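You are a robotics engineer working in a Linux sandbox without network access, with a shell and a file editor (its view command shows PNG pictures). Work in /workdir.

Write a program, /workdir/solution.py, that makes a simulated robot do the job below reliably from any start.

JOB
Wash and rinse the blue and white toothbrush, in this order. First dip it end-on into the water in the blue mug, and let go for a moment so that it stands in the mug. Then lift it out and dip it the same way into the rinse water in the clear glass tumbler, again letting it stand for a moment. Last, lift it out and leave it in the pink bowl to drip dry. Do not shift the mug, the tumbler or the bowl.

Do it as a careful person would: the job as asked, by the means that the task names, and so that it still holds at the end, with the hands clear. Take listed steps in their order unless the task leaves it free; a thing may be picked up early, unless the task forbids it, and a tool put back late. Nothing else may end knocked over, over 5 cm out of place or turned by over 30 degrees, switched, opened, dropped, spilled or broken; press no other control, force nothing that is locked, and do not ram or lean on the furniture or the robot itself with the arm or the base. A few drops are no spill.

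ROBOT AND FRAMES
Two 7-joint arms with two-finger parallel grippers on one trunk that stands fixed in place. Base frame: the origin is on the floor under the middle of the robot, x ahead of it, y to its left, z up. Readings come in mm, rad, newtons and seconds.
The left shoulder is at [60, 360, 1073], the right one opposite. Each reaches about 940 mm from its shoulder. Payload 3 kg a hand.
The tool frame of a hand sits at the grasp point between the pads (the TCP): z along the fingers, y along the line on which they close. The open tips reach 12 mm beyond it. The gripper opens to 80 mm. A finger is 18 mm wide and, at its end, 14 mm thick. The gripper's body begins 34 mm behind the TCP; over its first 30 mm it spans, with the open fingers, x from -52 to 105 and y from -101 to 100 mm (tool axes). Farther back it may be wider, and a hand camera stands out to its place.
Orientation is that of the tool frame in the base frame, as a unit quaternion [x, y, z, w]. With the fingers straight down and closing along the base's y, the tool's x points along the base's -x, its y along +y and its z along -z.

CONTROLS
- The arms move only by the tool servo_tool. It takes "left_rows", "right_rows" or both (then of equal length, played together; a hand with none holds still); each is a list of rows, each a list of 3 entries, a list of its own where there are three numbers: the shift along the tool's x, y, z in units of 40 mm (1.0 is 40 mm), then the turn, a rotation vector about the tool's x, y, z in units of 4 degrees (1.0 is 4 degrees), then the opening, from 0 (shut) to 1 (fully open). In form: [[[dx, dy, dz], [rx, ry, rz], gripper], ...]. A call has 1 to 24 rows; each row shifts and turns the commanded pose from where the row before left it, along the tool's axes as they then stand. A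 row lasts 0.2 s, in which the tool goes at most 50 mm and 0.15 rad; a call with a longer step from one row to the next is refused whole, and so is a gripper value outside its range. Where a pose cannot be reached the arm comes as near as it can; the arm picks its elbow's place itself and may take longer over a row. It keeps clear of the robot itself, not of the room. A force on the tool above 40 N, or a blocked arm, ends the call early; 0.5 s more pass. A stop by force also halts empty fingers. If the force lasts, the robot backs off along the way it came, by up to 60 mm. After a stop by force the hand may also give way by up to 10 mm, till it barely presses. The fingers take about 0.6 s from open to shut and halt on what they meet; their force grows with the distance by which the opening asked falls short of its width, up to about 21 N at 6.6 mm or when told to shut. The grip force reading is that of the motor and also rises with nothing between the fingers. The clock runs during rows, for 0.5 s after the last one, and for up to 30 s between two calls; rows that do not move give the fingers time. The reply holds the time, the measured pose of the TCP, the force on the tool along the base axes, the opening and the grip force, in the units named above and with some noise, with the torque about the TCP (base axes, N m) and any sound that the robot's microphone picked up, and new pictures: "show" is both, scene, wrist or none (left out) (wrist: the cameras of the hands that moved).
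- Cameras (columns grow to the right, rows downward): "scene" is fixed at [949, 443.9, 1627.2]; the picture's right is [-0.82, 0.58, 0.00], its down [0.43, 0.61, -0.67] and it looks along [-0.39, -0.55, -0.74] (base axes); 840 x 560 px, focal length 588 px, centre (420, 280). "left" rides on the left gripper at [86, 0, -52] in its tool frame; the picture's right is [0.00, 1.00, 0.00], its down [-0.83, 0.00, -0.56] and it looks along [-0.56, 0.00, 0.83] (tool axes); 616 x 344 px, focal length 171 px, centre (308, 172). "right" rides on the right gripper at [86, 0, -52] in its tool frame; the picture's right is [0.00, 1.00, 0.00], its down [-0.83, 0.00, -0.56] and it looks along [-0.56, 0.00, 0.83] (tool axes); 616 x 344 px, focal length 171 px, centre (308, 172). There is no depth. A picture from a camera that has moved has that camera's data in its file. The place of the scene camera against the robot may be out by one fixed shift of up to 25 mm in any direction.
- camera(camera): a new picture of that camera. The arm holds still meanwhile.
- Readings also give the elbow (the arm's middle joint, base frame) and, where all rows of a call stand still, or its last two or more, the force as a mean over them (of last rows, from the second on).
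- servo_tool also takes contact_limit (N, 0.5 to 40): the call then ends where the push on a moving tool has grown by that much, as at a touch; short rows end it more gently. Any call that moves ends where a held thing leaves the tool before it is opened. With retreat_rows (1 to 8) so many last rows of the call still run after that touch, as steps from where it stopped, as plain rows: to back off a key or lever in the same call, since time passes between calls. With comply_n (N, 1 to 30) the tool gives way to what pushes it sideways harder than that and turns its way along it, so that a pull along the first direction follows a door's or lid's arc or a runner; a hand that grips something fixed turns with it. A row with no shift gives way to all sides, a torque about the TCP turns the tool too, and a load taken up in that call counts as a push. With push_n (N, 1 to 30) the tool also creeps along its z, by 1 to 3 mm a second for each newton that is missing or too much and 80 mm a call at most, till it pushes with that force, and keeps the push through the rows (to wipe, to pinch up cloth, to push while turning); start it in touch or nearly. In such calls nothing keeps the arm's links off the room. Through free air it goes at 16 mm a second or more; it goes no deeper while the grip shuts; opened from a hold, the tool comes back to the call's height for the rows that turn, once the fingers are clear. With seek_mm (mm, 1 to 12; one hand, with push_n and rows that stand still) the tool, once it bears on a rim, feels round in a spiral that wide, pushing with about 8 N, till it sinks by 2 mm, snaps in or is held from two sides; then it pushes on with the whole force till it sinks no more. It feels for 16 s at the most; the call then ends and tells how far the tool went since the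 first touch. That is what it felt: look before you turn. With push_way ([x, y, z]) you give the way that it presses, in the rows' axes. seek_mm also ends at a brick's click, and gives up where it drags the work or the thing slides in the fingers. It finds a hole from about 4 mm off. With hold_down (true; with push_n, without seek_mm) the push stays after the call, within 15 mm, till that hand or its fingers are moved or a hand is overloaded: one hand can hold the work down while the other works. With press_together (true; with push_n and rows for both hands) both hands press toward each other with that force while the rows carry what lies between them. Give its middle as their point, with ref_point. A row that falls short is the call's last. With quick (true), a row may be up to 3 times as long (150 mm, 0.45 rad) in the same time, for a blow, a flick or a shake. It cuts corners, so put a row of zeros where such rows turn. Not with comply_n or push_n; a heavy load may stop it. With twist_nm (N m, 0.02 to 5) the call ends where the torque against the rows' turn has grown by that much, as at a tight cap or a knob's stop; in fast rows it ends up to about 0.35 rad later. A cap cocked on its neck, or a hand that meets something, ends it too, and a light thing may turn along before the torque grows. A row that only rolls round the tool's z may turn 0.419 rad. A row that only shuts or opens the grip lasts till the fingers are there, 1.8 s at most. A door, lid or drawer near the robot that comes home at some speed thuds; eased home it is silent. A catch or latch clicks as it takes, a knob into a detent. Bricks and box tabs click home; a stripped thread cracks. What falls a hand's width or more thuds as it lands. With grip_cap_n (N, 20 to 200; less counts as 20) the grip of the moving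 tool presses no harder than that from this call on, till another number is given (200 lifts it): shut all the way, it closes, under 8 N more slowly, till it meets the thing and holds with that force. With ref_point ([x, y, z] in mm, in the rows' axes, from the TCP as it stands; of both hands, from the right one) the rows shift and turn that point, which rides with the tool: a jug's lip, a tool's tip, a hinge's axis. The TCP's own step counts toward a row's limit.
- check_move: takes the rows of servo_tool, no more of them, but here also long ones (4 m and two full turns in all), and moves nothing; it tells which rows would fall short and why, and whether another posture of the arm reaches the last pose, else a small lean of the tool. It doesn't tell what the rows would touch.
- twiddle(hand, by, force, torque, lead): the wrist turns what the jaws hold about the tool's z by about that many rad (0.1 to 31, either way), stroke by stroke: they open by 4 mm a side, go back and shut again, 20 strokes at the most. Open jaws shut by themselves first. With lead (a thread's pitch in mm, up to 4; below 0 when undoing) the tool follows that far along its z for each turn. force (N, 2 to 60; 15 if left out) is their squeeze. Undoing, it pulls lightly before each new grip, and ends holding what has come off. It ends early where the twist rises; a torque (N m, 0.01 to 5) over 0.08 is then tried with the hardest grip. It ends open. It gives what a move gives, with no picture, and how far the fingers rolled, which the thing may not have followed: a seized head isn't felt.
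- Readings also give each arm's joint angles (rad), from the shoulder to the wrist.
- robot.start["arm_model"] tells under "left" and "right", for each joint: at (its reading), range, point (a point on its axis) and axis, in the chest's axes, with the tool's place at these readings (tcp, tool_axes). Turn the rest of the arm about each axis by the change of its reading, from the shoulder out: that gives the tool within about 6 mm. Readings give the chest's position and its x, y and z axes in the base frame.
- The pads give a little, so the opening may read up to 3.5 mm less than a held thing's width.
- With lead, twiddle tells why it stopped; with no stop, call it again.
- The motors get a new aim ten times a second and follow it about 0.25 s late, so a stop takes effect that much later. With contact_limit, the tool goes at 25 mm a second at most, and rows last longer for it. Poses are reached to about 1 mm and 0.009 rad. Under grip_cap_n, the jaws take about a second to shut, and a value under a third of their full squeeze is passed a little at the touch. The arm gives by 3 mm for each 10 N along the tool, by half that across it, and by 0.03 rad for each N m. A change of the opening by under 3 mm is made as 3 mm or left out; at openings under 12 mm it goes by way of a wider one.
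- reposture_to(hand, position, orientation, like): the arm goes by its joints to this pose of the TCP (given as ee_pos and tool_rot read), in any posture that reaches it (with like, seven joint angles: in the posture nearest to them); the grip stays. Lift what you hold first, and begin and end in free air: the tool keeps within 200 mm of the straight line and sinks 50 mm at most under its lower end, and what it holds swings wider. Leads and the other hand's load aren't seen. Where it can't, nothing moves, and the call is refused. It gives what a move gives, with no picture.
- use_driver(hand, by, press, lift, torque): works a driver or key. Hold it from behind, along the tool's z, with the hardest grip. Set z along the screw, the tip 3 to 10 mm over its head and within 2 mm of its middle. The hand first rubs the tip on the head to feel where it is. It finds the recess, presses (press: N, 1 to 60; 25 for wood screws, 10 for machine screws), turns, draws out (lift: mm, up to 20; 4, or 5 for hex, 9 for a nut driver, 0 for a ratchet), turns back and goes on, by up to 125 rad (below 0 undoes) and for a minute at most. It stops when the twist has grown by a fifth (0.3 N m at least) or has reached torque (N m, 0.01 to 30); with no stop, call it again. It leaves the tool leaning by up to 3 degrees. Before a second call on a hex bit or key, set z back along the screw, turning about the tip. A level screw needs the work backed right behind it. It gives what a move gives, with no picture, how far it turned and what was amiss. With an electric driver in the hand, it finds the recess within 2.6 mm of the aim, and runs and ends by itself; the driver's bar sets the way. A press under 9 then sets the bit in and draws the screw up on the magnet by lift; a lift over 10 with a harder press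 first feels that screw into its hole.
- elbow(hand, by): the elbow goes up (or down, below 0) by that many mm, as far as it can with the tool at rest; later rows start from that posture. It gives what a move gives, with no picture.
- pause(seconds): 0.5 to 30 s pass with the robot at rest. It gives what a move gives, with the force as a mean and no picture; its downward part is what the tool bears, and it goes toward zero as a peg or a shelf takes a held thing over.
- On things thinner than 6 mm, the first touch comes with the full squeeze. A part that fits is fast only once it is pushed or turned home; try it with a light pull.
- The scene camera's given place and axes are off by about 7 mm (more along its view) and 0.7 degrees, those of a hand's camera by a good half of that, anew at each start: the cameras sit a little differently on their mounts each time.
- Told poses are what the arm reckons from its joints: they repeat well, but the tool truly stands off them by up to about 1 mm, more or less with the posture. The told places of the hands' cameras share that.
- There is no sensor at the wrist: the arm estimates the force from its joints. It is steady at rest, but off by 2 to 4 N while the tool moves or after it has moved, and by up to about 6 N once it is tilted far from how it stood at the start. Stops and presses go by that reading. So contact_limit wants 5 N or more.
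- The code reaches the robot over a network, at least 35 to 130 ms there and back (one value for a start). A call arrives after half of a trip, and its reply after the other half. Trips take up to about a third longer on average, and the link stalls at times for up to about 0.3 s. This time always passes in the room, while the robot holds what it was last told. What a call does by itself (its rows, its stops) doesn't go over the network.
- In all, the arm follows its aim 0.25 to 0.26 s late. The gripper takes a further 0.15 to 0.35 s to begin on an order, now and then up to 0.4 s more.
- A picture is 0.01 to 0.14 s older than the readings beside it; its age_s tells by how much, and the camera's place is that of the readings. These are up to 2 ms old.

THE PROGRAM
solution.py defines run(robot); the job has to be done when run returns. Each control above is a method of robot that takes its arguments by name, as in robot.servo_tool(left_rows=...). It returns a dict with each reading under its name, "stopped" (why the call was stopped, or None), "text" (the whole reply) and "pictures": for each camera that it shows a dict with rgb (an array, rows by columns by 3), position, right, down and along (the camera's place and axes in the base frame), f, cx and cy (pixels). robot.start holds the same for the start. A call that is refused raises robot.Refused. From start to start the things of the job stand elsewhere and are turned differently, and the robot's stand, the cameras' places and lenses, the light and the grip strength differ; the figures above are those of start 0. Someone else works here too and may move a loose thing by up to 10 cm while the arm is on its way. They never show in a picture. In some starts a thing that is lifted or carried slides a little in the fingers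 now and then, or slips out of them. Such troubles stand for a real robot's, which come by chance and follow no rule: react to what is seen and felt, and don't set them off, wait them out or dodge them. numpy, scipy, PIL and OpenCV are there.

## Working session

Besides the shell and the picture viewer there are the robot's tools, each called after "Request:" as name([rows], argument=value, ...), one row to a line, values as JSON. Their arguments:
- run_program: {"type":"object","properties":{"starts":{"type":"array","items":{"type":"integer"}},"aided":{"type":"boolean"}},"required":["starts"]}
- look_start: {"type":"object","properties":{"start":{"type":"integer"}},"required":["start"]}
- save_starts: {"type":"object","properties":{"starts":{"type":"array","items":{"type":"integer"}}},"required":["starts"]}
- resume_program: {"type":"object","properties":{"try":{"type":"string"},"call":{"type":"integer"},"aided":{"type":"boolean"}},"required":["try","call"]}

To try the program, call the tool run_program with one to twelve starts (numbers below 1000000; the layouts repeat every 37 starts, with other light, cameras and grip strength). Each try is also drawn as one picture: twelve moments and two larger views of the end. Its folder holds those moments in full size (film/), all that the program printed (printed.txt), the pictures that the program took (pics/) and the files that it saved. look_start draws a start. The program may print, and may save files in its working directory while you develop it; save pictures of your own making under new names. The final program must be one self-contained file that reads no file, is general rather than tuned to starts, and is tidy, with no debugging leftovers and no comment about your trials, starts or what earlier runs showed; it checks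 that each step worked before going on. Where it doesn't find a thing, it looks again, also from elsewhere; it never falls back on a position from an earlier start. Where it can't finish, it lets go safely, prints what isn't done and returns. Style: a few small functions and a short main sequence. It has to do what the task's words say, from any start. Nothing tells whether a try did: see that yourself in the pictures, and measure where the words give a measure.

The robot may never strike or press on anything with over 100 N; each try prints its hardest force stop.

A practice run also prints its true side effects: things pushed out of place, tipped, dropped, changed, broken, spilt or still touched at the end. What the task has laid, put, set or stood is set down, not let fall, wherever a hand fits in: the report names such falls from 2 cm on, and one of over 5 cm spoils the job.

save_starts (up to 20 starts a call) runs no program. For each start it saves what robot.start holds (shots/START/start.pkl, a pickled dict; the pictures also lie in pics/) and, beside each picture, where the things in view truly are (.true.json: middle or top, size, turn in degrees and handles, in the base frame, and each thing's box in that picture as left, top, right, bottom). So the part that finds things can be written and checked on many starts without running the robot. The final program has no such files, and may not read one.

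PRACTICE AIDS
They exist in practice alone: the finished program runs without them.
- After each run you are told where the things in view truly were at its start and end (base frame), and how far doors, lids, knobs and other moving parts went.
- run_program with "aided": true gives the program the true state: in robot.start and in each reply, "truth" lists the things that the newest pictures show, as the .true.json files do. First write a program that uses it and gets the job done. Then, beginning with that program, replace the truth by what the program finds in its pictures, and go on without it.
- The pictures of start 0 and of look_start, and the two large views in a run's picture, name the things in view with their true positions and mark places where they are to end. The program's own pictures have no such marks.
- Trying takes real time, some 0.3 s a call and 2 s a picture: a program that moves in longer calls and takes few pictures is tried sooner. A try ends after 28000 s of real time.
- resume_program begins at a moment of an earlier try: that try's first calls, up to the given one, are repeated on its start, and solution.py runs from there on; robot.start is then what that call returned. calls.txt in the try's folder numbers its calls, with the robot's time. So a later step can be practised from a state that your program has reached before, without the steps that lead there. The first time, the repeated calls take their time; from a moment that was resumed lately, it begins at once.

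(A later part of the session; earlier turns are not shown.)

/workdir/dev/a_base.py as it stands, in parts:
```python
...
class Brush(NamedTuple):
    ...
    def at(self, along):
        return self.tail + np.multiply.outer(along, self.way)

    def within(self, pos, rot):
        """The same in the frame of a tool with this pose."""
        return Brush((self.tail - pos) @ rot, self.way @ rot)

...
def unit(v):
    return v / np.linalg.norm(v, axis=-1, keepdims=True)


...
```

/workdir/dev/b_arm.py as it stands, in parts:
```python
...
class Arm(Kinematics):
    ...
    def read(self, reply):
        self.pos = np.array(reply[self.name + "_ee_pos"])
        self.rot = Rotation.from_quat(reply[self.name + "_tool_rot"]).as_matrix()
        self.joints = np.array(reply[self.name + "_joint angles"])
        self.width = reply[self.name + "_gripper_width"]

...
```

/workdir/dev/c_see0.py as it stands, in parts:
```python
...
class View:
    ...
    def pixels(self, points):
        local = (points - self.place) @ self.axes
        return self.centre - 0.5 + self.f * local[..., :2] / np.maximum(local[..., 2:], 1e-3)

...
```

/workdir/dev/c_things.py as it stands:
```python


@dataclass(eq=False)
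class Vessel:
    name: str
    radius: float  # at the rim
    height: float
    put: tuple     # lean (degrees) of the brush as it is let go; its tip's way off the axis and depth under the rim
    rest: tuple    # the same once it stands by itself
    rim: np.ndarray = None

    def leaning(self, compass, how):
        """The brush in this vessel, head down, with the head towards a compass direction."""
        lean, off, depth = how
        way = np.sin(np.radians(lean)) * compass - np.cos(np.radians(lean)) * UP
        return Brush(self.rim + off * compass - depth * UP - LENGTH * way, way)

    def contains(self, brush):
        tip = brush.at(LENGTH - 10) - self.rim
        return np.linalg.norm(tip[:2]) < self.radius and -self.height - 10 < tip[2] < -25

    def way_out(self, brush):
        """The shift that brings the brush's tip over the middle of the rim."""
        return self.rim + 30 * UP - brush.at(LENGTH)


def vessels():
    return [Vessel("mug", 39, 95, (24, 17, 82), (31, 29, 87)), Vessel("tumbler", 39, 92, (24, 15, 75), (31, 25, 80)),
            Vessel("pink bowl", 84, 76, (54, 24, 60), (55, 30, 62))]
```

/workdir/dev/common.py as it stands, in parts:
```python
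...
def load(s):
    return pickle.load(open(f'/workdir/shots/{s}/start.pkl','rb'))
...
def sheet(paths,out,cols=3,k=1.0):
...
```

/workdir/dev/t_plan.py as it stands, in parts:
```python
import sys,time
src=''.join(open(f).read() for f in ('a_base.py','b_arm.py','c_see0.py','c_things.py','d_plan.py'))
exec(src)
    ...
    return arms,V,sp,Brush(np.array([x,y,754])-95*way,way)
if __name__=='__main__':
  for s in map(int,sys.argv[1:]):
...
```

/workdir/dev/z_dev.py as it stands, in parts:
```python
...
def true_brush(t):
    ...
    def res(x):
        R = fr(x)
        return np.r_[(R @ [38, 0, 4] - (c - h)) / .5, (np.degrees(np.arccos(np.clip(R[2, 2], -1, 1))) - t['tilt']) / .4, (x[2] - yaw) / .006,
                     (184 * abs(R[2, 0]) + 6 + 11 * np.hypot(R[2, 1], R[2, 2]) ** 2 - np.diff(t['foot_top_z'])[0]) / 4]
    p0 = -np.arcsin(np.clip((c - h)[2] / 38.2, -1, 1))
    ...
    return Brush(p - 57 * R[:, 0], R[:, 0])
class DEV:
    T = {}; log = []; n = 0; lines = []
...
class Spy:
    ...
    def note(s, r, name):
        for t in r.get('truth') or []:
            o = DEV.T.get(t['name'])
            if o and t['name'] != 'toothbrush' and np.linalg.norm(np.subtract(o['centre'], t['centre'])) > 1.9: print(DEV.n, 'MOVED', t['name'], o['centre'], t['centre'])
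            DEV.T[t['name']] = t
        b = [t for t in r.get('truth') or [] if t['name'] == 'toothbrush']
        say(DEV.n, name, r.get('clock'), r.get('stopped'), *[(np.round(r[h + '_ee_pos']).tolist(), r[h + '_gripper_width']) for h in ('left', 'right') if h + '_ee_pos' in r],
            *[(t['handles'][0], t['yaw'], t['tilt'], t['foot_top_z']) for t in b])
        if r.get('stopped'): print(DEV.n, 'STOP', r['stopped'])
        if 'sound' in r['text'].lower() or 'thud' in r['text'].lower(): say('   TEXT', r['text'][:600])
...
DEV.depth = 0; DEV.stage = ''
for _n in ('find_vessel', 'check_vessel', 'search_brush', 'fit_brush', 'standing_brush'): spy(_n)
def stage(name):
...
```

Request:
run_program(starts=[111,112,115,141], aided=true)

```text
start 111: the program ran to its end; ended at 736 s after 240 calls; force stops 0; side effects: detail brush on the floor; detail brush was dropped, not set down; toothbrush was let fall 109 cm into its place; picture: runs/007_start111/film.png
truly, at the start (base frame, mm): toothbrush middle [629.0, 188.0, 758.0], turned -86.0 degrees; mug middle [600.0, 6.0, 797.0], turned -152.0 degrees; tumbler middle [728.0, 218.0, 796.0], turned 171.0 degrees; pink bowl middle [835.0, -180.0, 899.0], turned 90.0 degrees; book middle [850.0, -212.0, 842.0], turned 114.0 degrees; spray bottle trigger middle [857.0, 399.0, 975.0], turned to -0.0 degrees (shut 0.0, open 20.0); book middle [850.0, -216.0, 805.0], turned 111.0 degrees
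truly, at the end (base frame, mm): toothbrush middle [445.0, 558.0, 11.0], turned -34.0 degrees; mug middle [600.0, 6.0, 797.0], turned -152.0 degrees; tumbler middle [727.0, 219.0, 796.0], turned 171.0 degrees; pink bowl middle [835.0, -180.0, 899.0], turned 90.0 degrees
truly, parts that move: spray bottle trigger turns from 0 (shut) to 20 (open) degrees: -0 at the start, -0 to -0 on the way, -0 at the end
or.
211 MOVED book [850.0, -220.0, 768.0] [850.0, -212.0, 842.0]
211 MOVED book [850.0, -212.0, 842.0] [850.0, -216.0, 805.0]
211 MOVED book [850.0, -216.0, 805.0] [850.0, -220.0, 768.0]
219 MOVED book [850.0, -220.0, 768.0] [850.0, -212.0, 842.0]
219 MOVED book [850.0, -212.0, 842.0] [850.0, -216.0, 805.0]
220 MOVED book [850.0, -216.0, 805.0] [850.0, -212.0, 842.0]
220 MOVED book [850.0, -212.0, 842.0] [850.0, -216.0, 805.0]
221 MOVED book [850.0, -216.0, 805.0] [850.0, -212.0, 842.0]
221 MOVED book [850.0, -212.0, 842.0] [850.0, -216.0, 805.0]
222 MOVED book [850.0, -216.0, 805.0] [850.0, -212.0, 842.0]
222 MOVED book [850.0, -212.0, 842.0] [850.0, -216.0, 805.0]
222 MOVED book [850.0, -216.0, 805.0] [850.0, -220.0, 768.0]
223 MOVED book [850.0, -220.0, 768.0] [850.0, -212.0, 842.0]
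223 MOVED book [850.0, -212.0, 842.0] [850.0, -216.0, 805.0]
223 MOVED book [850.0, -216.0, 805.0] [850.0, -220.0, 768.0]
224 MOVED book [850.0, -220.0, 768.0] [850.0, -212.0, 842.0]
224 MOVED book [850.0, -212.0, 842.0] [850.0, -216.0, 805.0]
224 MOVED book [850.0, -216.0, 805.0] [850.0, -220.0, 768.0]
224 in /survey
On the way to the mug: on the floor.
225 MOVED book [850.0, -220.0, 768.0] [850.0, -212.0, 842.0]
225 MOVED book [850.0, -212.0, 842.0] [850.0, -216.0, 805.0]
225 MOVED book [850.0, -216.0, 805.0] [850.0, -220.0, 768.0]
233 MOVED book [850.0, -220.0, 768.0] [850.0, -212.0, 842.0]
233 MOVED book [850.0, -212.0, 842.0] [850.0, -216.0, 805.0]
234 MOVED book [850.0, -216.0, 805.0] [850.0, -212.0, 842.0]
234 MOVED book [850.0, -212.0, 842.0] [850.0, -216.0, 805.0]
235 MOVED book [850.0, -216.0, 805.0] [850.0, -212.0, 842.0]
235 MOVED book [850.0, -212.0, 842.0] [850.0, -216.0, 805.0]
236 MOVED book [850.0, -216.0, 805.0] [850.0, -212.0, 842.0]
236 MOVED book [850.0, -212.0, 842.0] [850.0, -216.0, 805.0]
236 MOVED book [850.0, -216.0, 805.0] [850.0, -220.0, 768.0]
237 MOVED book [850.0, -220.0, 768.0] [850.0, -212.0, 842.0]
237 MOVED book [850.0, -212.0, 842.0] [850.0, -216.0, 805.0]
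237 MOVED book [850.0, -216.0, 805.0] [850.0, -220.0, 768.0]
238 MOVED book [850.0, -220.0, 768.0] [850.0, -212.0, 842.0]
238 MOVED book [850.0, -212.0, 842.0] [850.0, -216.0, 805.0]
238 MOVED book [850.0, -216.0, 805.0] [850.0, -220.0, 768.0]
238 in /survey
On the way to the mug: on the floor.
NOT DONE mug
239 MOVED book [850.0, -220.0, 768.0] [850.0, -212.0, 842.0]
239 MOVED book [850.0, -212.0, 842.0] [850.0, -216.0, 805.0]
239 MOVED book [850.0, -216.0, 805.0] [850.0, -220.0, 768.0]

start 112: the program ran to its end; ended at 255 s after 114 calls; force stops 0; side effects: none; picture: runs/007_start112/film.png
truly, at the start (base frame, mm): toothbrush middle [744.0, -128.0, 758.0], turned 119.0 degrees; mug middle [578.0, -43.0, 797.0], turned -161.0 degrees; tumbler middle [399.0, 55.0, 796.0], turned 82.0 degrees; pink bowl middle [930.0, 135.0, 899.0], turned 180.0 degrees; spray bottle trigger middle [351.0, 157.0, 975.0], turned to -0.0 degrees (shut 0.0, open 20.0); lid middle [385.0, 315.0, 891.0], turned -160.0 degrees; dial scale pan middle [464.0, 445.0, 888.0], slid to -0.0 (shut -2.0, open 20.0); black tea tin middle [625.0, 295.0, 807.0], turned -165.0 degrees; spray bottle middle [385.0, 170.0, 885.0], turned 20.0 degrees; blue cracker bag middle [745.0, 350.0, 822.0], turned -158.0 degrees; wipes canister middle [385.0, 315.0, 821.0], turned -160.0 degrees
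truly, at the end (base frame, mm): toothbrush middle [909.0, 167.0, 922.0], turned -60.0 degrees; mug middle [578.0, -43.0, 797.0], turned -161.0 degrees; tumbler middle [399.0, 55.0, 796.0], turned 82.0 degrees; pink bowl middle [930.0, 135.0, 899.0], turned 180.0 degrees; lid middle [385.0, 315.0, 891.0], turned -160.0 degrees; spray bottle trigger middle [351.0, 157.0, 975.0], turned to -0.0 degrees (shut 0.0, open 20.0); dial scale pan middle [464.0, 445.0, 888.0], slid to -0.0 (shut -2.0, open 20.0)
truly, parts that move: spray bottle trigger turns from 0 (shut) to 20 (open) degrees: -0 at the start, -0 to -0 on the way, -0 at the end; dial scale pan slides from -2 (shut) to 20 (open) mm: -0 at the start, -0 to -0 on the way, -0 at the end
[975.0, 405.0, 765.0] [985.0, 515.0, 761.0]
106 MOVED book [970.0, 150.0, 768.0] [962.0, 150.0, 842.0]
106 MOVED book [962.0, 150.0, 842.0] [966.0, 150.0, 805.0]
106 MOVED book [966.0, 150.0, 805.0] [970.0, 150.0, 768.0]
106 MOVED map bundle [985.0, 515.0, 761.0] [975.0, 405.0, 765.0]
106 MOVED map bundle [975.0, 405.0, 765.0] [985.0, 515.0, 761.0]
107 MOVED book [970.0, 150.0, 768.0] [962.0, 150.0, 842.0]
107 MOVED book [962.0, 150.0, 842.0] [966.0, 150.0, 805.0]
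107 MOVED book [966.0, 150.0, 805.0] [970.0, 150.0, 768.0]
107 MOVED map bundle [985.0, 515.0, 761.0] [975.0, 405.0, 765.0]
107 MOVED map bundle [975.0, 405.0, 765.0] [985.0, 515.0, 761.0]
108 MOVED book [970.0, 150.0, 768.0] [962.0, 150.0, 842.0]
108 MOVED book [962.0, 150.0, 842.0] [966.0, 150.0, 805.0]
108 MOVED book [966.0, 150.0, 805.0] [970.0, 150.0, 768.0]
108 MOVED map bundle [985.0, 515.0, 761.0] [975.0, 405.0, 765.0]
108 MOVED map bundle [975.0, 405.0, 765.0] [985.0, 515.0, 761.0]
109 MOVED book [970.0, 150.0, 768.0] [962.0, 150.0, 842.0]
109 MOVED book [962.0, 150.0, 842.0] [966.0, 150.0, 805.0]
109 MOVED book [966.0, 150.0, 805.0] [970.0, 150.0, 768.0]
109 MOVED map bundle [985.0, 515.0, 761.0] [975.0, 405.0, 765.0]
109 MOVED map bundle [975.0, 405.0, 765.0] [985.0, 515.0, 761.0]
110 MOVED book [970.0, 150.0, 768.0] [962.0, 150.0, 842.0]
110 MOVED book [962.0, 150.0, 842.0] [966.0, 150.0, 805.0]
110 MOVED book [966.0, 150.0, 805.0] [970.0, 150.0, 768.0]
110 MOVED map bundle [985.0, 515.0, 761.0] [975.0, 405.0, 765.0]
110 MOVED map bundle [975.0, 405.0, 765.0] [985.0, 515.0, 761.0]
111 MOVED book [970.0, 150.0, 768.0] [962.0, 150.0, 842.0]
111 MOVED book [962.0, 150.0, 842.0] [966.0, 150.0, 805.0]
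111 MOVED map bundle [985.0, 515.0, 761.0] [975.0, 405.0, 765.0]
111 MOVED book [966.0, 150.0, 805.0] [970.0, 150.0, 768.0]
111 MOVED map bundle [975.0, 405.0, 765.0] [985.0, 515.0, 761.0]
112 MOVED book [970.0, 150.0, 768.0] [962.0, 150.0, 842.0]
112 MOVED book [962.0, 150.0, 842.0] [966.0, 150.0, 805.0]
112 MOVED map bundle [985.0, 515.0, 761.0] [975.0, 405.0, 765.0]
112 MOVED book [966.0, 150.0, 805.0] [970.0, 150.0, 768.0]
112 MOVED map bundle [975.0, 405.0, 765.0] [985.0, 515.0, 761.0]
113 MOVED book [970.0, 150.0, 768.0] [962.0, 150.0, 842.0]
113 MOVED book [962.0, 150.0, 842.0] [966.0, 150.0, 805.0]
113 MOVED map bundle [985.0, 515.0, 761.0] [975.0, 405.0, 765.0]
113 MOVED book [966.0, 150.0, 805.0] [970.0, 150.0, 768.0]
113 MOVED map bundle [975.0, 405.0, 765.0] [985.0, 515.0, 761.0]

start 115: the program ran to its end; ended at 200 s after 92 calls; force stops 0; side effects: none; picture: runs/007_start115/film.png
truly, at the start (base frame, mm): toothbrush middle [798.0, 4.0, 758.0], turned 71.0 degrees; mug middle [578.0, -42.0, 797.0], turned -84.0 degrees; tumbler middle [605.0, 137.0, 796.0], turned 20.0 degrees; pink bowl middle [835.0, -230.0, 899.0], turned 90.0 degrees; spray bottle trigger middle [857.0, 349.0, 975.0], turned to -0.0 degrees (shut 0.0, open 20.0)
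truly, at the end (base frame, mm): toothbrush middle [813.0, -196.0, 921.0], turned -62.0 degrees; mug middle [578.0, -42.0, 797.0], turned -84.0 degrees; tumbler middle [605.0, 137.0, 796.0], turned 20.0 degrees; pink bowl middle [835.0, -230.0, 899.0], turned 90.0 degrees
truly, parts that move: spray bottle trigger turns from 0 (shut) to 20 (open) degrees: -0 at the start, -0 to -0 on the way, -0 at the end; dial scale pan slides from -2 (shut) to 20 (open) mm: -0 at the start, -0 to -0 on the way, -0 at the end
, -262.0, 842.0] [850.0, -266.0, 805.0]
77 MOVED book [850.0, -266.0, 805.0] [850.0, -270.0, 768.0]
78 MOVED book [850.0, -270.0, 768.0] [850.0, -262.0, 842.0]
78 MOVED book [850.0, -262.0, 842.0] [850.0, -266.0, 805.0]
78 MOVED book [850.0, -266.0, 805.0] [850.0, -270.0, 768.0]
79 MOVED book [850.0, -270.0, 768.0] [850.0, -262.0, 842.0]
79 MOVED book [850.0, -262.0, 842.0] [850.0, -266.0, 805.0]
79 MOVED book [850.0, -266.0, 805.0] [850.0, -270.0, 768.0]
80 MOVED book [850.0, -270.0, 768.0] [850.0, -262.0, 842.0]
80 MOVED book [850.0, -262.0, 842.0] [850.0, -266.0, 805.0]
81 MOVED book [850.0, -266.0, 805.0] [850.0, -262.0, 842.0]
81 MOVED book [850.0, -262.0, 842.0] [850.0, -266.0, 805.0]
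82 MOVED book [850.0, -266.0, 805.0] [850.0, -262.0, 842.0]
82 MOVED book [850.0, -262.0, 842.0] [850.0, -266.0, 805.0]
82 MOVED book [850.0, -266.0, 805.0] [850.0, -270.0, 768.0]
83 MOVED book [850.0, -270.0, 768.0] [850.0, -262.0, 842.0]
83 MOVED book [850.0, -262.0, 842.0] [850.0, -266.0, 805.0]
83 MOVED book [850.0, -266.0, 805.0] [850.0, -270.0, 768.0]
84 MOVED book [850.0, -270.0, 768.0] [850.0, -262.0, 842.0]
84 MOVED book [850.0, -262.0, 842.0] [850.0, -266.0, 805.0]
84 MOVED book [850.0, -266.0, 805.0] [850.0, -270.0, 768.0]
85 MOVED book [850.0, -270.0, 768.0] [850.0, -262.0, 842.0]
85 MOVED book [850.0, -262.0, 842.0] [850.0, -266.0, 805.0]
85 MOVED book [850.0, -266.0, 805.0] [850.0, -270.0, 768.0]
86 MOVED book [850.0, -270.0, 768.0] [850.0, -262.0, 842.0]
86 MOVED book [850.0, -262.0, 842.0] [850.0, -266.0, 805.0]
86 MOVED book [850.0, -266.0, 805.0] [850.0, -270.0, 768.0]
87 MOVED book [850.0, -270.0, 768.0] [850.0, -262.0, 842.0]
87 MOVED book [850.0, -262.0, 842.0] [850.0, -266.0, 805.0]
87 MOVED book [850.0, -266.0, 805.0] [850.0, -270.0, 768.0]
88 MOVED book [850.0, -270.0, 768.0] [850.0, -262.0, 842.0]
88 MOVED book [850.0, -262.0, 842.0] [850.0, -266.0, 805.0]
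88 MOVED book [850.0, -266.0, 805.0] [850.0, -270.0, 768.0]
89 MOVED book [850.0, -270.0, 768.0] [850.0, -262.0, 842.0]
89 MOVED book [850.0, -262.0, 842.0] [850.0, -266.0, 805.0]
89 MOVED book [850.0, -266.0, 805.0] [850.0, -270.0, 768.0]
90 MOVED book [850.0, -270.0, 768.0] [850.0, -262.0, 842.0]
90 MOVED book [850.0, -262.0, 842.0] [850.0, -266.0, 805.0]
90 MOVED book [850.0, -266.0, 805.0] [850.0, -270.0, 768.0]
91 MOVED book [850.0, -270.0, 768.0] [850.0, -262.0, 842.0]
91 MOVED book [850.0, -262.0, 842.0] [850.0, -266.0, 805.0]
91 MOVED book [850.0, -266.0, 805.0] [850.0, -270.0, 768.0]

start 141: the program ran to its end; ended at 256 s after 111 calls; force stops 0; side effects: none; picture: runs/007_start141/film.png
truly, at the start (base frame, mm): toothbrush middle [607.0, 144.0, 758.0], turned 95.0 degrees; mug middle [877.0, 87.0, 797.0], turned 98.0 degrees; tumbler middle [691.0, 221.0, 796.0], turned 18.0 degrees; pink bowl middle [835.0, -230.0, 899.0], turned 90.0 degrees; spray bottle trigger middle [857.0, 350.0, 975.0], turned to -0.0 degrees (shut 0.0, open 20.0)
truly, at the end (base frame, mm): toothbrush middle [814.0, -195.0, 921.0], turned -64.0 degrees; mug middle [878.0, 87.0, 797.0], turned 98.0 degrees; tumbler middle [691.0, 221.0, 796.0], turned 18.0 degrees; pink bowl middle [835.0, -230.0, 899.0], turned 90.0 degrees
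truly, parts that move: spray bottle trigger turns from 0 (shut) to 20 (open) degrees: -0 at the start, -0 to -0 on the way, -0 at the end; dial scale pan slides from -2 (shut) to 20 (open) mm: -0 at the start, -0 to -0 on the way, -0 at the end
0, 805.0]
75 MOVED book [850.0, -266.0, 805.0] [850.0, -270.0, 768.0]
76 MOVED book [850.0, -270.0, 768.0] [850.0, -262.0, 842.0]
76 MOVED book [850.0, -262.0, 842.0] [850.0, -266.0, 805.0]
76 MOVED book [850.0, -266.0, 805.0] [850.0, -270.0, 768.0]
77 MOVED book [850.0, -270.0, 768.0] [850.0, -262.0, 842.0]
77 MOVED book [850.0, -262.0, 842.0] [850.0, -266.0, 805.0]
77 MOVED book [850.0, -266.0, 805.0] [850.0, -270.0, 768.0]
78 MOVED book [850.0, -270.0, 768.0] [850.0, -262.0, 842.0]
78 MOVED book [850.0, -262.0, 842.0] [850.0, -266.0, 805.0]
79 MOVED book [850.0, -266.0, 805.0] [850.0, -262.0, 842.0]
79 MOVED book [850.0, -262.0, 842.0] [850.0, -266.0, 805.0]
101 MOVED book [850.0, -266.0, 805.0] [850.0, -262.0, 842.0]
101 MOVED book [850.0, -262.0, 842.0] [850.0, -266.0, 805.0]
101 MOVED book [850.0, -266.0, 805.0] [850.0, -270.0, 768.0]
102 MOVED book [850.0, -270.0, 768.0] [850.0, -262.0, 842.0]
102 MOVED book [850.0, -262.0, 842.0] [850.0, -266.0, 805.0]
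102 MOVED book [850.0, -266.0, 805.0] [850.0, -270.0, 768.0]
103 MOVED book [850.0, -270.0, 768.0] [850.0, -262.0, 842.0]
103 MOVED book [850.0, -262.0, 842.0] [850.0, -266.0, 805.0]
103 MOVED book [850.0, -266.0, 805.0] [850.0, -270.0, 768.0]
104 MOVED book [850.0, -270.0, 768.0] [850.0, -262.0, 842.0]
104 MOVED book [850.0, -262.0, 842.0] [850.0, -266.0, 805.0]
104 MOVED book [850.0, -266.0, 805.0] [850.0, -270.0, 768.0]
105 MOVED book [850.0, -270.0, 768.0] [850.0, -262.0, 842.0]
105 MOVED book [850.0, -262.0, 842.0] [850.0, -266.0, 805.0]
105 MOVED book [850.0, -266.0, 805.0] [850.0, -270.0, 768.0]
106 MOVED book [850.0, -270.0, 768.0] [850.0, -262.0, 842.0]
106 MOVED book [850.0, -262.0, 842.0] [850.0, -266.0, 805.0]
106 MOVED book [850.0, -266.0, 805.0] [850.0, -270.0, 768.0]
107 MOVED book [850.0, -270.0, 768.0] [850.0, -262.0, 842.0]
107 MOVED book [850.0, -262.0, 842.0] [850.0, -266.0, 805.0]
107 MOVED book [850.0, -266.0, 805.0] [850.0, -270.0, 768.0]
108 MOVED book [850.0, -270.0, 768.0] [850.0, -262.0, 842.0]
108 MOVED book [850.0, -262.0, 842.0] [850.0, -266.0, 805.0]
108 MOVED book [850.0, -266.0, 805.0] [850.0, -270.0, 768.0]
109 MOVED book [850.0, -270.0, 768.0] [850.0, -262.0, 842.0]
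109 MOVED book [850.0, -262.0, 842.0] [850.0, -266.0, 805.0]
109 MOVED book [850.0, -266.0, 805.0] [850.0, -270.0, 768.0]
110 MOVED book [850.0, -270.0, 768.0] [850.0, -262.0, 842.0]
110 MOVED book [850.0, -262.0, 842.0] [850.0, -266.0, 805.0]
110 MOVED book [850.0, -266.0, 805.0] [850.0, -270.0, 768.0]
```

```bash
cd /workdir/dev; sed -i "s/if o and t\['name'\] != 'toothbrush' and/if o and t['name'] not in ('toothbrush', 'book', 'map bundle') and/" z_dev.py; for s in 111 112 115 141; do echo == $s; grep -v "MOVED book\|MOVED map" ../runs/007_start$s/printed.txt | head -8 | cut -c1-200; done; sed -n 14,62p ../runs/007_start111/trace.txt | cut -c1-260
```

```text
== 111
23 in /pick
On the way to the mug: brush not where it was.
37 in /hand_over
On the way to the mug: the left arm has not arrived (None).
54 in /hand_over
On the way to the mug: the left arm has not arrived (None).
71 in /hand_over
On the way to the mug: brush not where it was.
== 112
21 in /pick
On the way to the mug: brush not where it was.
== 115
== 141
19 in /pick
On the way to the mug: brush not where it was.
12 servo_tool 23.6 None ([740.0, 290.0, 1140.0], 80.0) ([740.0, -140.0, 1140.0], 80.0) ([626.0, 226.0, 754.0], -86.0, 0, [750.0, 767.0])
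    search_brush /survey err [0. 0. 0.] [0. 0. 0.] [0. 0. 0.]
== /pick
== /pick/park
13 servo_tool 43.2 None ([740.0, 290.0, 1140.0], 80.0) ([400.0, -400.0, 1261.0], 80.0) ([626.0, 226.0, 754.0], -86.0, 0, [750.0, 767.0])
== /pick/grasp ('left', 0.12, array([630., 178., 763.]), array([-105.,    0.,    9.]), array([1., 0., 0.]))
== /pick/grasp/hover ('left', 0.12, array([630., 178., 763.]), array([-105.,    0.,    9.]), array([1., 0., 0.]))
14 servo_tool 47.9 None ([629.0, 178.0, 864.0], 40.0) ([400.0, -400.0, 1261.0], 80.0) ([626.0, 226.0, 754.0], -86.0, 0, [750.0, 767.0])
15 camera None None ([626.0, 226.0, 754.0], -86.0, 0, [750.0, 767.0])
    fit_brush /pick/grasp err [0. 0. 0.] [0. 0. 0.] [0. 0. 0.]
16 servo_tool 50.4 None ([629.0, 178.0, 823.0], 40.0) ([400.0, -400.0, 1261.0], 80.0) ([626.0, 226.0, 754.0], -86.0, 0, [750.0, 767.0])
17 camera None None ([626.0, 226.0, 754.0], -86.0, 0, [750.0, 767.0])
    fit_brush /pick/grasp err [0. 0. 0.] [0. 0. 0.] [0. 0. 0.]
18 servo_tool 52.5 None ([630.0, 178.0, 793.0], 40.0) ([400.0, -400.0, 1261.0], 80.0) ([626.0, 226.0, 754.0], -86.0, 0, [750.0, 767.0])
19 camera None None ([626.0, 226.0, 754.0], -86.0, 0, [750.0, 767.0])
    fit_brush /pick/grasp err [0. 0. 0.] [0. 0. 0.] [0. 0. 0.]
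20 servo_tool 54.6 None ([629.0, 178.0, 762.0], 40.0) ([400.0, -400.0, 1261.0], 80.0) ([626.0, 226.0, 754.0], -86.0, 0, [750.0, 767.0])
21 servo_tool 56.1 None ([629.0, 178.0, 762.0], 10.5) ([400.0, -400.0, 1261.0], 80.0) ([654.0, 216.0, 755.0], -123.0, 4, [750.0, 768.0])
22 servo_tool 59.1 None ([629.0, 178.0, 863.0], 10.2) ([400.0, -400.0, 1261.0], 80.0) ([650.0, 208.0, 825.0], -125.0, 42, [783.0, 923.0])
== /pick/inspect
23 camera None None ([650.0, 208.0, 825.0], -125.0, 42, [783.0, 923.0])
== /survey
== /survey/park
24 servo_tool 64.9 None ([402.0, 400.0, 1260.0], 10.0) ([400.0, -400.0, 1261.0], 80.0) ([436.0, 401.0, 1221.0], -179.0, 44, [1178.0, 1322.0])
== /survey/park
25 servo_tool 67.7 None ([300.0, 290.0, 1390.0], 10.0) ([301.0, -139.0, 1261.0], 80.0) ([335.0, 291.0, 1351.0], -179.0, 43, [1308.0, 1452.0])
26 servo_tool 69.2 None ([300.0, 215.0, 1390.0], 10.0) ([300.0, -215.0, 1259.0], 80.0) ([335.0, 216.0, 1351.0], -179.0, 43, [1308.0, 1451.0])
27 servo_tool 70.8 None ([301.0, 139.0, 1390.0], 10.0) ([300.0, -290.0, 1261.0], 80.0) ([336.0, 140.0, 1350.0], -179.0, 43, [1308.0, 1451.0])
28 servo_tool 73.0 None ([440.0, 141.0, 1329.0], 9.8) ([440.0, -290.0, 1200.0], 80.0) ([478.0, 141.0, 1287.0], -179.0, 44, [1244.0, 1388.0])
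29 servo_tool 74.6 None ([440.0, 215.0, 1330.0], 9.8) ([440.0, -214.0, 1200.0], 80.0) ([478.0, 215.0, 1288.0], -179.0, 44, [1245.0, 1389.0])
30 servo_tool 76.4 None ([440.0, 290.0, 1330.0], 9.8) ([440.0, -140.0, 1200.0], 80.0) ([478.0, 291.0, 1288.0], -180.0, 44, [1245.0, 1389.0])
31 servo_tool 78.6 None ([590.0, 290.0, 1280.0], 9.8) ([590.0, -140.0, 1150.0], 80.0) ([631.0, 290.0, 1241.0], 180.0, 39, [1201.0, 1335.0])
32 servo_tool 80.3 None ([590.0, 215.0, 1280.0], 9.8) ([590.0, -216.0, 1150.0], 80.0) ([632.0, 215.0, 1241.0], -179.0, 39, [1202.0, 1334.0])
33 servo_tool 81.9 None ([590.0, 140.0, 1279.0], 9.8) ([590.0, -290.0, 1150.0], 80.0) ([631.0, 140.0, 1241.0], -180.0, 39, [1201.0, 1334.0])
34 servo_tool 83.9 None ([740.0, 140.0, 1269.0], 9.8) ([740.0, -290.0, 1139.0], 80.0) ([788.0, 140.0, 1239.0], -180.0, 29, [1207.0, 1314.0])
35 servo_tool 85.5 None ([740.0, 215.0, 1270.0], 9.8) ([739.0, -215.0, 1140.0], 80.0) ([787.0, 216.0, 1240.0], -180.0, 29, [1208.0, 1315.0])
36 servo_tool 87.1 None ([740.0, 290.0, 1270.0], 9.8) ([740.0, -141.0, 1140.0], 80.0) ([787.0, 291.0, 1239.0], -180.0, 29, [1207.0, 1314.0])
== /hand_over
== /hand_over/hover ('left', 0.84, array([682., -78., 974.]), array([-105.,    0.,    9.]), array([1., 0., 0.]))
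37 servo_tool 104.7 None ([702.0, -30.0, 1042.0], 9.5) ([740.0, -141.0, 1140.0], 80.0) ([697.0, -79.0, 1009.0], 84.0, 30, [976.0, 1086.0])
== /survey
== /survey/park
38 servo_tool 111.6 None ([463.0, 412.0, 1290.0], 9.2) ([740.0, -141.0, 1140.0], 80.0) ([507.0, 412.0, 1248.0], 180.0, 40, [1208.0, 1343.0])
39 servo_tool 112.7 None ([402.0, 401.0, 1262.0], 9.2) ([741.0, -140.0, 1140.0], 80.0) ([443.0, 401.0, 1216.0], -180.0, 44, [1173.0, 1318.0])
== /survey/park
40 servo_tool 118.0 None ([402.0, 401.0, 1262.0], 9.2) ([399.0, -399.0, 1260.0], 80.0) ([443.0, 401.0, 1217.0], -180.0, 44, [1174.0, 1318.0])
41 servo_tool 120.8 None ([301.0, 290.0, 1391.0], 9.2) ([300.0, -140.0, 1260.0], 80.0) ([341.0, 290.0, 1345.0], 180.0, 45, [1302.0, 1448.0])
42 servo_tool 122.4 None ([300.0, 216.0, 1390.0], 9.0) ([300.0, -215.0, 1260.0], 80.0) ([342.0, 215.0, 1342.0], -180.0, 44, [1299.0, 1444.0])
43 servo_tool 123.9 None ([300.0, 139.0, 1390.0], 9.0) ([300.0, -290.0, 1260.0], 80.0) ([342.0, 139.0, 1343.0], -180.0, 45, [1299.0, 1445.0])
```

```bash
cd /workdir/dev; for s in 111 112 115 141; do ls -l --time-style=full-iso ../runs/007_start$s/pics/000_left.png ../runs/007_start$s/trace.txt | awk '{print $7}' | cut -c1-8 | tr '\n' ' '; ls ../runs/007_start$s/pics/*.png | wc -l; done
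short(){ grep -v "fit_brush\|/park\|/hover\|inspect\|camera" $1 | sed 's/\.0\b//g; s/array//g; s/servo_tool//; s/None//; s/  */ /g' ; }
for s in 112 115 141; do echo; echo "#### $s"; short ../runs/007_start$s/trace.txt | sed -n '16,34p' | cut -c1-150; done
```

```text
00:00:00 14:36:34 368
00:00:00 14:10:26 79
00:00:00 14:07:10 52
00:00:00 14:09:53 78

#### 112
== /pick
13 40.1 ([401, 401, 1260], 80) ([739, -141, 1140], 80) ([762, -162, 754], 119, 0, [750, 767])
== /pick/grasp ('right', 0.29, ([ 729., -102., 765.]), ([-120., 0., -36.]), ([0.93, 0. , 0.37]))
14 45 ([401, 401, 1260], 80) ([728, -102, 866], 40) ([762, -162, 754], 119, 0, [750, 767])
16 47.5 ([401, 401, 1260], 80) ([730, -102, 825], 40) ([762, -162, 754], 119, 0, [750, 767])
18 49.6 ([401, 401, 1260], 80) ([729, -102, 795], 40) ([761, -74, 754], 120, 11, [749, 768])
20 50.9 ([401, 401, 1260], 80) ([729, -102, 796], 40) ([761, -74, 754], 120, 11, [749, 768])
21 53 ([401, 401, 1260], 80) ([729, -102, 896], 40) ([761, -74, 754], 120, 11, [749, 768])
== /survey
22 58.4 ([401, 401, 1260], 80) ([400, -402, 1259], 40) ([761, -74, 754], 120, 11, [749, 768])
23 61.1 ([300, 290, 1260], 80) ([298, -140, 1260], 40) ([761, -74, 754], 120, 11, [749, 768])
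24 62.7 ([300, 214, 1260], 80) ([301, -215, 1261], 40) ([761, -74, 754], 120, 11, [749, 768])
25 64.3 ([300, 140, 1260], 80) ([300, -290, 1259], 40) ([761, -74, 754], 120, 11, [749, 768])
26 66.5 ([440, 140, 1200], 80) ([440, -290, 1200], 40) ([761, -74, 754], 120, 11, [749, 768])
27 68.2 ([440, 215, 1199], 80) ([440, -215, 1200], 40) ([761, -74, 754], 120, 11, [749, 768])
28 69.8 ([440, 290, 1201], 80) ([440, -140, 1200], 40) ([761, -74, 754], 120, 11, [749, 768])
29 72 ([590, 290, 1150], 80) ([590, -140, 1150], 40) ([761, -74, 754], 120, 11, [749, 768])
30 73.6 ([590, 214, 1150], 80) ([590, -215, 1150], 40) ([761, -74, 754], 120, 11, [749, 768])
31 75.1 ([590, 141, 1150], 80) ([590, -290, 1150], 40) ([761, -74, 754], 120, 11, [749, 768])

#### 115
== /pick
13 43.6 ([740, 290, 1140], 79.9) ([400, -402, 1259], 79.9) ([786, -32, 754], 71, 0, [750, 767])
== /pick/grasp ('left', 0.14, ([801., 13., 765.]), ([-96., 0., 43.]), ([ 0.95, 0. , -0.31]))
14 47.4 ([801, 14, 865], 40) ([400, -402, 1259], 79.9) ([786, -32, 754], 71, 0, [750, 767])
16 49.9 ([802, 14, 825], 40) ([400, -401, 1259], 79.9) ([786, -32, 754], 71, 0, [750, 767])
18 52 ([801, 13, 795], 40) ([400, -402, 1259], 79.9) ([786, -32, 754], 71, 0, [750, 767])
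20 54.2 ([802, 13, 765], 40) ([400, -401, 1259], 79.9) ([786, -32, 754], 71, 0, [750, 767])
21 55.9 ([802, 13, 765], 10) ([400, -401, 1259], 79.9) ([817, -35, 755], 108, 18, [748, 769])
22 58.9 ([801, 14, 864], 10) ([400, -401, 1259], 79.9) ([817, -35, 854], 108, 18, [847, 869])
== /hand_over
24 65.1 ([687, -37, 1113], 10) ([400, -401, 1259], 79.9) ([678, -88, 1117], 80, 23, [1075, 1145])
25 67 ([683, -74, 1056], 10) ([400, -401, 1259], 79.9) ([674, -126, 1059], 80, 23, [1018, 1088])
== /hand_over/grasp ('right', 0.88, ([ 668., -159., 1068.]), ([ -0., -0., -22.]), ([0., 0., 1.]))
27 72.6 ([683, -74, 1056], 10) ([654, -235, 1087], 40) ([674, -126, 1059], 80, 23, [1018, 1088])
29 74.7 ([683, -74, 1056], 10) ([660, -205, 1081], 40) ([674, -126, 1059], 80, 23, [1018, 1088])
31 76.7 ([683, -74, 1056], 10) ([664, -181, 1074], 40) ([674, -126, 1059], 80, 23, [1018, 1088])
33 78.5 ([683, -74, 1056], 10) ([668, -160, 1069], 40) ([674, -126, 1059], 80, 23, [1018, 1088])
34 80 ([683, -74, 1055], 10) ([668, -160, 1069], 9.6) ([674, -126, 1059], 80, 22, [1017, 1087])
35 81.6 ([683, -74, 1056], 40) ([668, -160, 1068], 9.2) ([674, -126, 1058], 80, 22, [1015, 1087])

#### 141
== /pick
13 42.1 ([400, 401, 1259], 80) ([740, -140, 1140], 80) ([611, 106, 754], 95, 0, [750, 767])
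== /pick/grasp ('right', 0.06, ([612., 94., 763.]), ([45., -0., 9.]), ([-1., 0., 0.]))
14 46.7 ([400, 401, 1259], 80) ([613, 94, 862], 39.9) ([611, 106, 754], 95, 0, [750, 767])
16 49.2 ([400, 401, 1259], 80) ([612, 94, 823], 39.9) ([596, 40, 754], 93, 0, [750, 767])
18 50.5 ([400, 401, 1259], 80) ([612, 94, 823], 39.9) ([593, 25, 754], 93, 0, [750, 767])
19 52.7 ([400, 401, 1259], 80) ([612, 94, 923], 39.9) ([593, 25, 754], 93, 0, [750, 767])
== /survey
20 59.4 ([400, 401, 1259], 80) ([400, -399, 1262], 39.9) ([593, 25, 754], 93, 0, [750, 767])
21 62.1 ([300, 290, 1259], 80) ([300, -139, 1261], 39.9) ([593, 25, 754], 93, 0, [750, 767])
22 63.7 ([300, 214, 1261], 80) ([300, -216, 1260], 39.9) ([593, 25, 754], 93, 0, [750, 767])
23 65.3 ([300, 140, 1260], 80) ([300, -290, 1260], 39.9) ([593, 25, 754], 93, 0, [750, 767])
24 67.5 ([441, 139, 1199], 80) ([440, -291, 1200], 39.9) ([593, 25, 754], 93, 0, [750, 767])
25 69.1 ([440, 215, 1200], 80) ([440, -215, 1199], 39.9) ([593, 25, 754], 93, 0, [750, 767])
26 70.7 ([440, 290, 1200], 80) ([440, -140, 1200], 39.9) ([593, 25, 754], 93, 0, [750, 767])
27 72.9 ([590, 290, 1150], 80) ([590, -141, 1151], 39.9) ([593, 25, 754], 93, 0, [750, 767])
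28 74.5 ([590, 215, 1150], 80) ([589, -215, 1150], 39.9) ([593, 25, 754], 93, 0, [750, 767])
29 76.1 ([590, 140, 1150], 80) ([590, -290, 1151], 39.9) ([593, 25, 754], 93, 0, [750, 767])
30 78.1 ([740, 140, 1140], 80) ([740, -290, 1140], 39.9) ([593, 25, 754], 93, 0, [750, 767])
```

```bash
cd /workdir/dev; cat > rel.py <<'EOF'
import pickle,sys,glob,numpy as np
exec(open('a_base.py').read()); src=open('z_dev.py').read(); exec(src[:src.index('class DEV')])
def logs(run):
    return pickle.load(open(glob.glob(f'../runs/{run}/log.pkl')[0],'rb'))
if __name__=='__main__':
  for run in sys.argv[1:]:
    print('##',run)
    for e in logs(run):
        if e['fn']=='fit_brush' and 'inspect' in e['stage']:
            v=e['args'][0][-1][1]; a=v['arm']; b=true_brush(e['T']['toothbrush']).within(a['pos'],a['rot']); s=-b.tail@b.way
            print(e['n'],e['stage'][1:5],a['name'][0],'w',a['width'],'s %.0f'%s,'off',b.at(s).round(1),'th %.0f'%np.degrees(np.arctan2(b.way[2],b.way[0])),'y %.0f'%np.degrees(b.way[1]))
EOF
python3 rel.py 007_start111 007_start112 007_start115 007_start141; short(){ grep -v "fit_brush\|/park\|/hover\|inspect\|camera" $1 | sed 's/\.0\b//g; s/array//g; s/servo_tool//; s/None//; s/  */ /g' ; }; short ../runs/007_start111/trace.txt | awk '$1>=68 && $1<=76' | cut -c1-200; grep -h TEXT ../runs/007*/trace.txt | head -3 | cut -c1-700
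```

```text
## 007_start111
23 pick l w 10.2 s 109 off [2.7 0.1 3.1] th -42 y 0
71 hand l w 8.5 s 127 off [3.  0.2 2.9] th -46 y -0
## 007_start112
46 pick r w 8.0 s 126 off [-0.2 -0.3  6.7] th -179 y -1
50 hand r w 8.0 s 126 off [ 0.  -0.3  7.9] th -180 y -1
65 put/ l w 9.2 s 22 off [-0.2  1.2 -0. ] th 91 y 1
83 pick l w 9.2 s 22 off [ 0.4  1.1 -0. ] th 90 y 1
85 put/ l w 9.2 s 22 off [ 0.1  0.3 -0. ] th 90 y 1
103 pick l w 12.0 s 22 off [ 0.3  0.5 -0. ] th 90 y 1
105 put/ l w 12.0 s 22 off [-0.2  0.1  0. ] th 89 y 1
## 007_start115
23 pick l w 10.0 s 108 off [3.1 0.4 9.3] th -19 y 1
26 hand l w 10.0 s 108 off [3.2 0.3 9.7] th -18 y 1
41 put/ r w 9.2 s 21 off [-0.2 -1.  -0. ] th 89 y -1
61 pick l w 9.2 s 22 off [1.4 0.2 0. ] th 91 y 1
63 put/ l w 9.2 s 22 off [ 0.1  0.6 -0. ] th 91 y 1
81 pick l w 10.7 s 22 off [ 0.2  0.8 -0. ] th 90 y 1
83 put/ l w 9.2 s 22 off [ 1.6  0.7 -0. ] th 90 y 2
## 007_start141
43 pick r w 8.2 s 125 off [-0.   0.1  8.4] th -180 y -0
47 hand r w 8.2 s 125 off [ 0.1 -0.3  9.1] th 180 y -1
61 put/ l w 9.0 s 22 off [ 1.9  0.9 -0. ] th 91 y 2
79 pick l w 9.4 s 23 off [ 1.5  1.8 -0. ] th 90 y 1
81 put/ l w 9.4 s 22 off [2.3 1.5 0. ] th 91 y 0
100 pick r w 12.2 s 22 off [-0.6 -0.5  0. ] th 89 y -0
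102 put/ r w 12.2 s 21 off [ 0.8 -0.6 -0. ] th 90 y -0
68 192 ([740, 290, 1270], 8.5) ([741, -140, 1141], 80) ([798, 290, 1230], 180, 31, [1197, 1309])
69 209.7 ([684, 119, 1123], 8.5) ([740, -140, 1140], 80) ([674, 61, 1084], 80, 31, [1051, 1163])
70 211.6 ([682, 102, 1056], 8.5) ([740, -140, 1140], 80) ([672, 45, 1017], 80, 31, [984, 1096])
72 217.5 ([400, 400, 1261], 8.5) ([740, -140, 1140], 80) ([446, 400, 1208], -180, 46, [1164, 1312])
73 222.6 ([400, 400, 1261], 8.5) ([400, -400, 1261], 80) ([446, 400, 1208], -180, 46, [1164, 1312])
74 225.4 ([301, 291, 1390], 8.5) ([299, -140, 1261], 80) ([346, 290, 1337], 180, 46, [1293, 1441])
75 227 ([299, 215, 1390], 8.5) ([300, -216, 1261], 80) ([345, 215, 1337], 180, 46, [1293, 1441])
76 228.6 ([300, 140, 1390], 8.5) ([299, -289, 1260], 80) ([346, 140, 1337], 180, 46, [1293, 1440])
   TEXT clock: 476.1
   TEXT clock: 480.2
```

```bash
cd /workdir/dev; cat > lab.py <<'EOF'
import pickle,sys,glob,os,time,json
import common
src=open('z_dev.py').read()
exec(''.join(open(f).read() for f in ('a_base.py','b_arm.py','c_things.py','c_see.py' if os.path.exists('c_see.py') else 'c_see0.py','d_plan.py'))+src[:src.index('class DEV')])
def logs(run): return pickle.load(open(f'../runs/{run}/log.pkl','rb'))
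_idx={}
def index(run):
    f=f'../runs/{run}/sums.pkl'
    if run not in _idx:
        if not os.path.exists(f): pickle.dump({int(cv2.imread(p).sum()):p for p in glob.glob(f'../runs/{run}/pics/*.png')},open(f,'wb'))
        _idx[run]=pickle.load(open(f,'rb'))
    return _idx[run]
class FakeArm: pass
def mkview(run,m):
    p=index(run)[m['sum']]; a=None
    if m['arm']:
        a=FakeArm(); a.__dict__.update(m['arm']); a.camera_shift=a.shift; a.held=a.held and Brush(*a.held)
    v=View(dict(rgb=cv2.imread(p)[...,::-1].copy(),f=m['f'],cx=m['centre'][0],cy=m['centre'][1],right=m['axes'][:,0],down=m['axes'][:,1],along=m['axes'][:,2],position=m['place']-(a.rot@a.shift if a else 0)),a)
    v.meta=m; v.path=p; return v
def unplain(run,a):
    if isinstance(a,list): return [unplain(run,x) for x in a]
    if isinstance(a,tuple) and isinstance(a[0],str):
        if a[0]=='view': return mkview(run,a[1])
        if a[0]=='brush': return Brush(*a[1])
        v=[v for v in vessels() if v.name==a[1]][0]; v.rim=a[2]; return v
    return a
def true_rim(T,name):
    t=T[name]; rim=np.array([*t['centre'][:2],t['foot_top_z'][1]])
    if name=='mug': rim[:2]-=18.5*np.array([np.cos(np.radians(t['yaw'])),np.sin(np.radians(t['yaw']))])
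    return rim
def strip(v,b,k=3):
    s=np.arange(-15,205,1/k); t=np.arange(-16,16,1/k); c=b.at(s); side=unit(np.cross(b.way,c-v.place))
    im=cv2.remap(v.rgb,v.pixels(c[None]+t[:,None,None]*side[None]).astype('f4'),None,cv2.INTER_CUBIC)
    for x in (0,24,95,150,190): im[:8,int((x+15)*k)]=(255,255,0); im[-8:,int((x+15)*k)]=(255,255,0)
    for y in (-7.5,0,7.5): im[int((y+16)*k),::12]=(255,0,0)
    return im
EOF
python3 - <<'EOF'
from lab import *
ims=[]
for run in ('007_start115','007_start141','007_start112'):
    L=[e for e in logs(run) if e['fn'] in('fit_brush','standing_brush') and e['out']]
    col=[]
    for e in L[-25:][:17]:
        v=mkview(run,e['args'][0][-1][1]); im=strip(v,true_brush(e['T']['toothbrush']),2.8); cv2.putText(im,f"{e['n']}{e['stage']}",(330,85),0,.5,(0,255,0),1); col.append(im)
    ims.append(np.vstack(col))
common.sheet(ims,'z.jpg',3)
EOF
```

```text
(no output)
```

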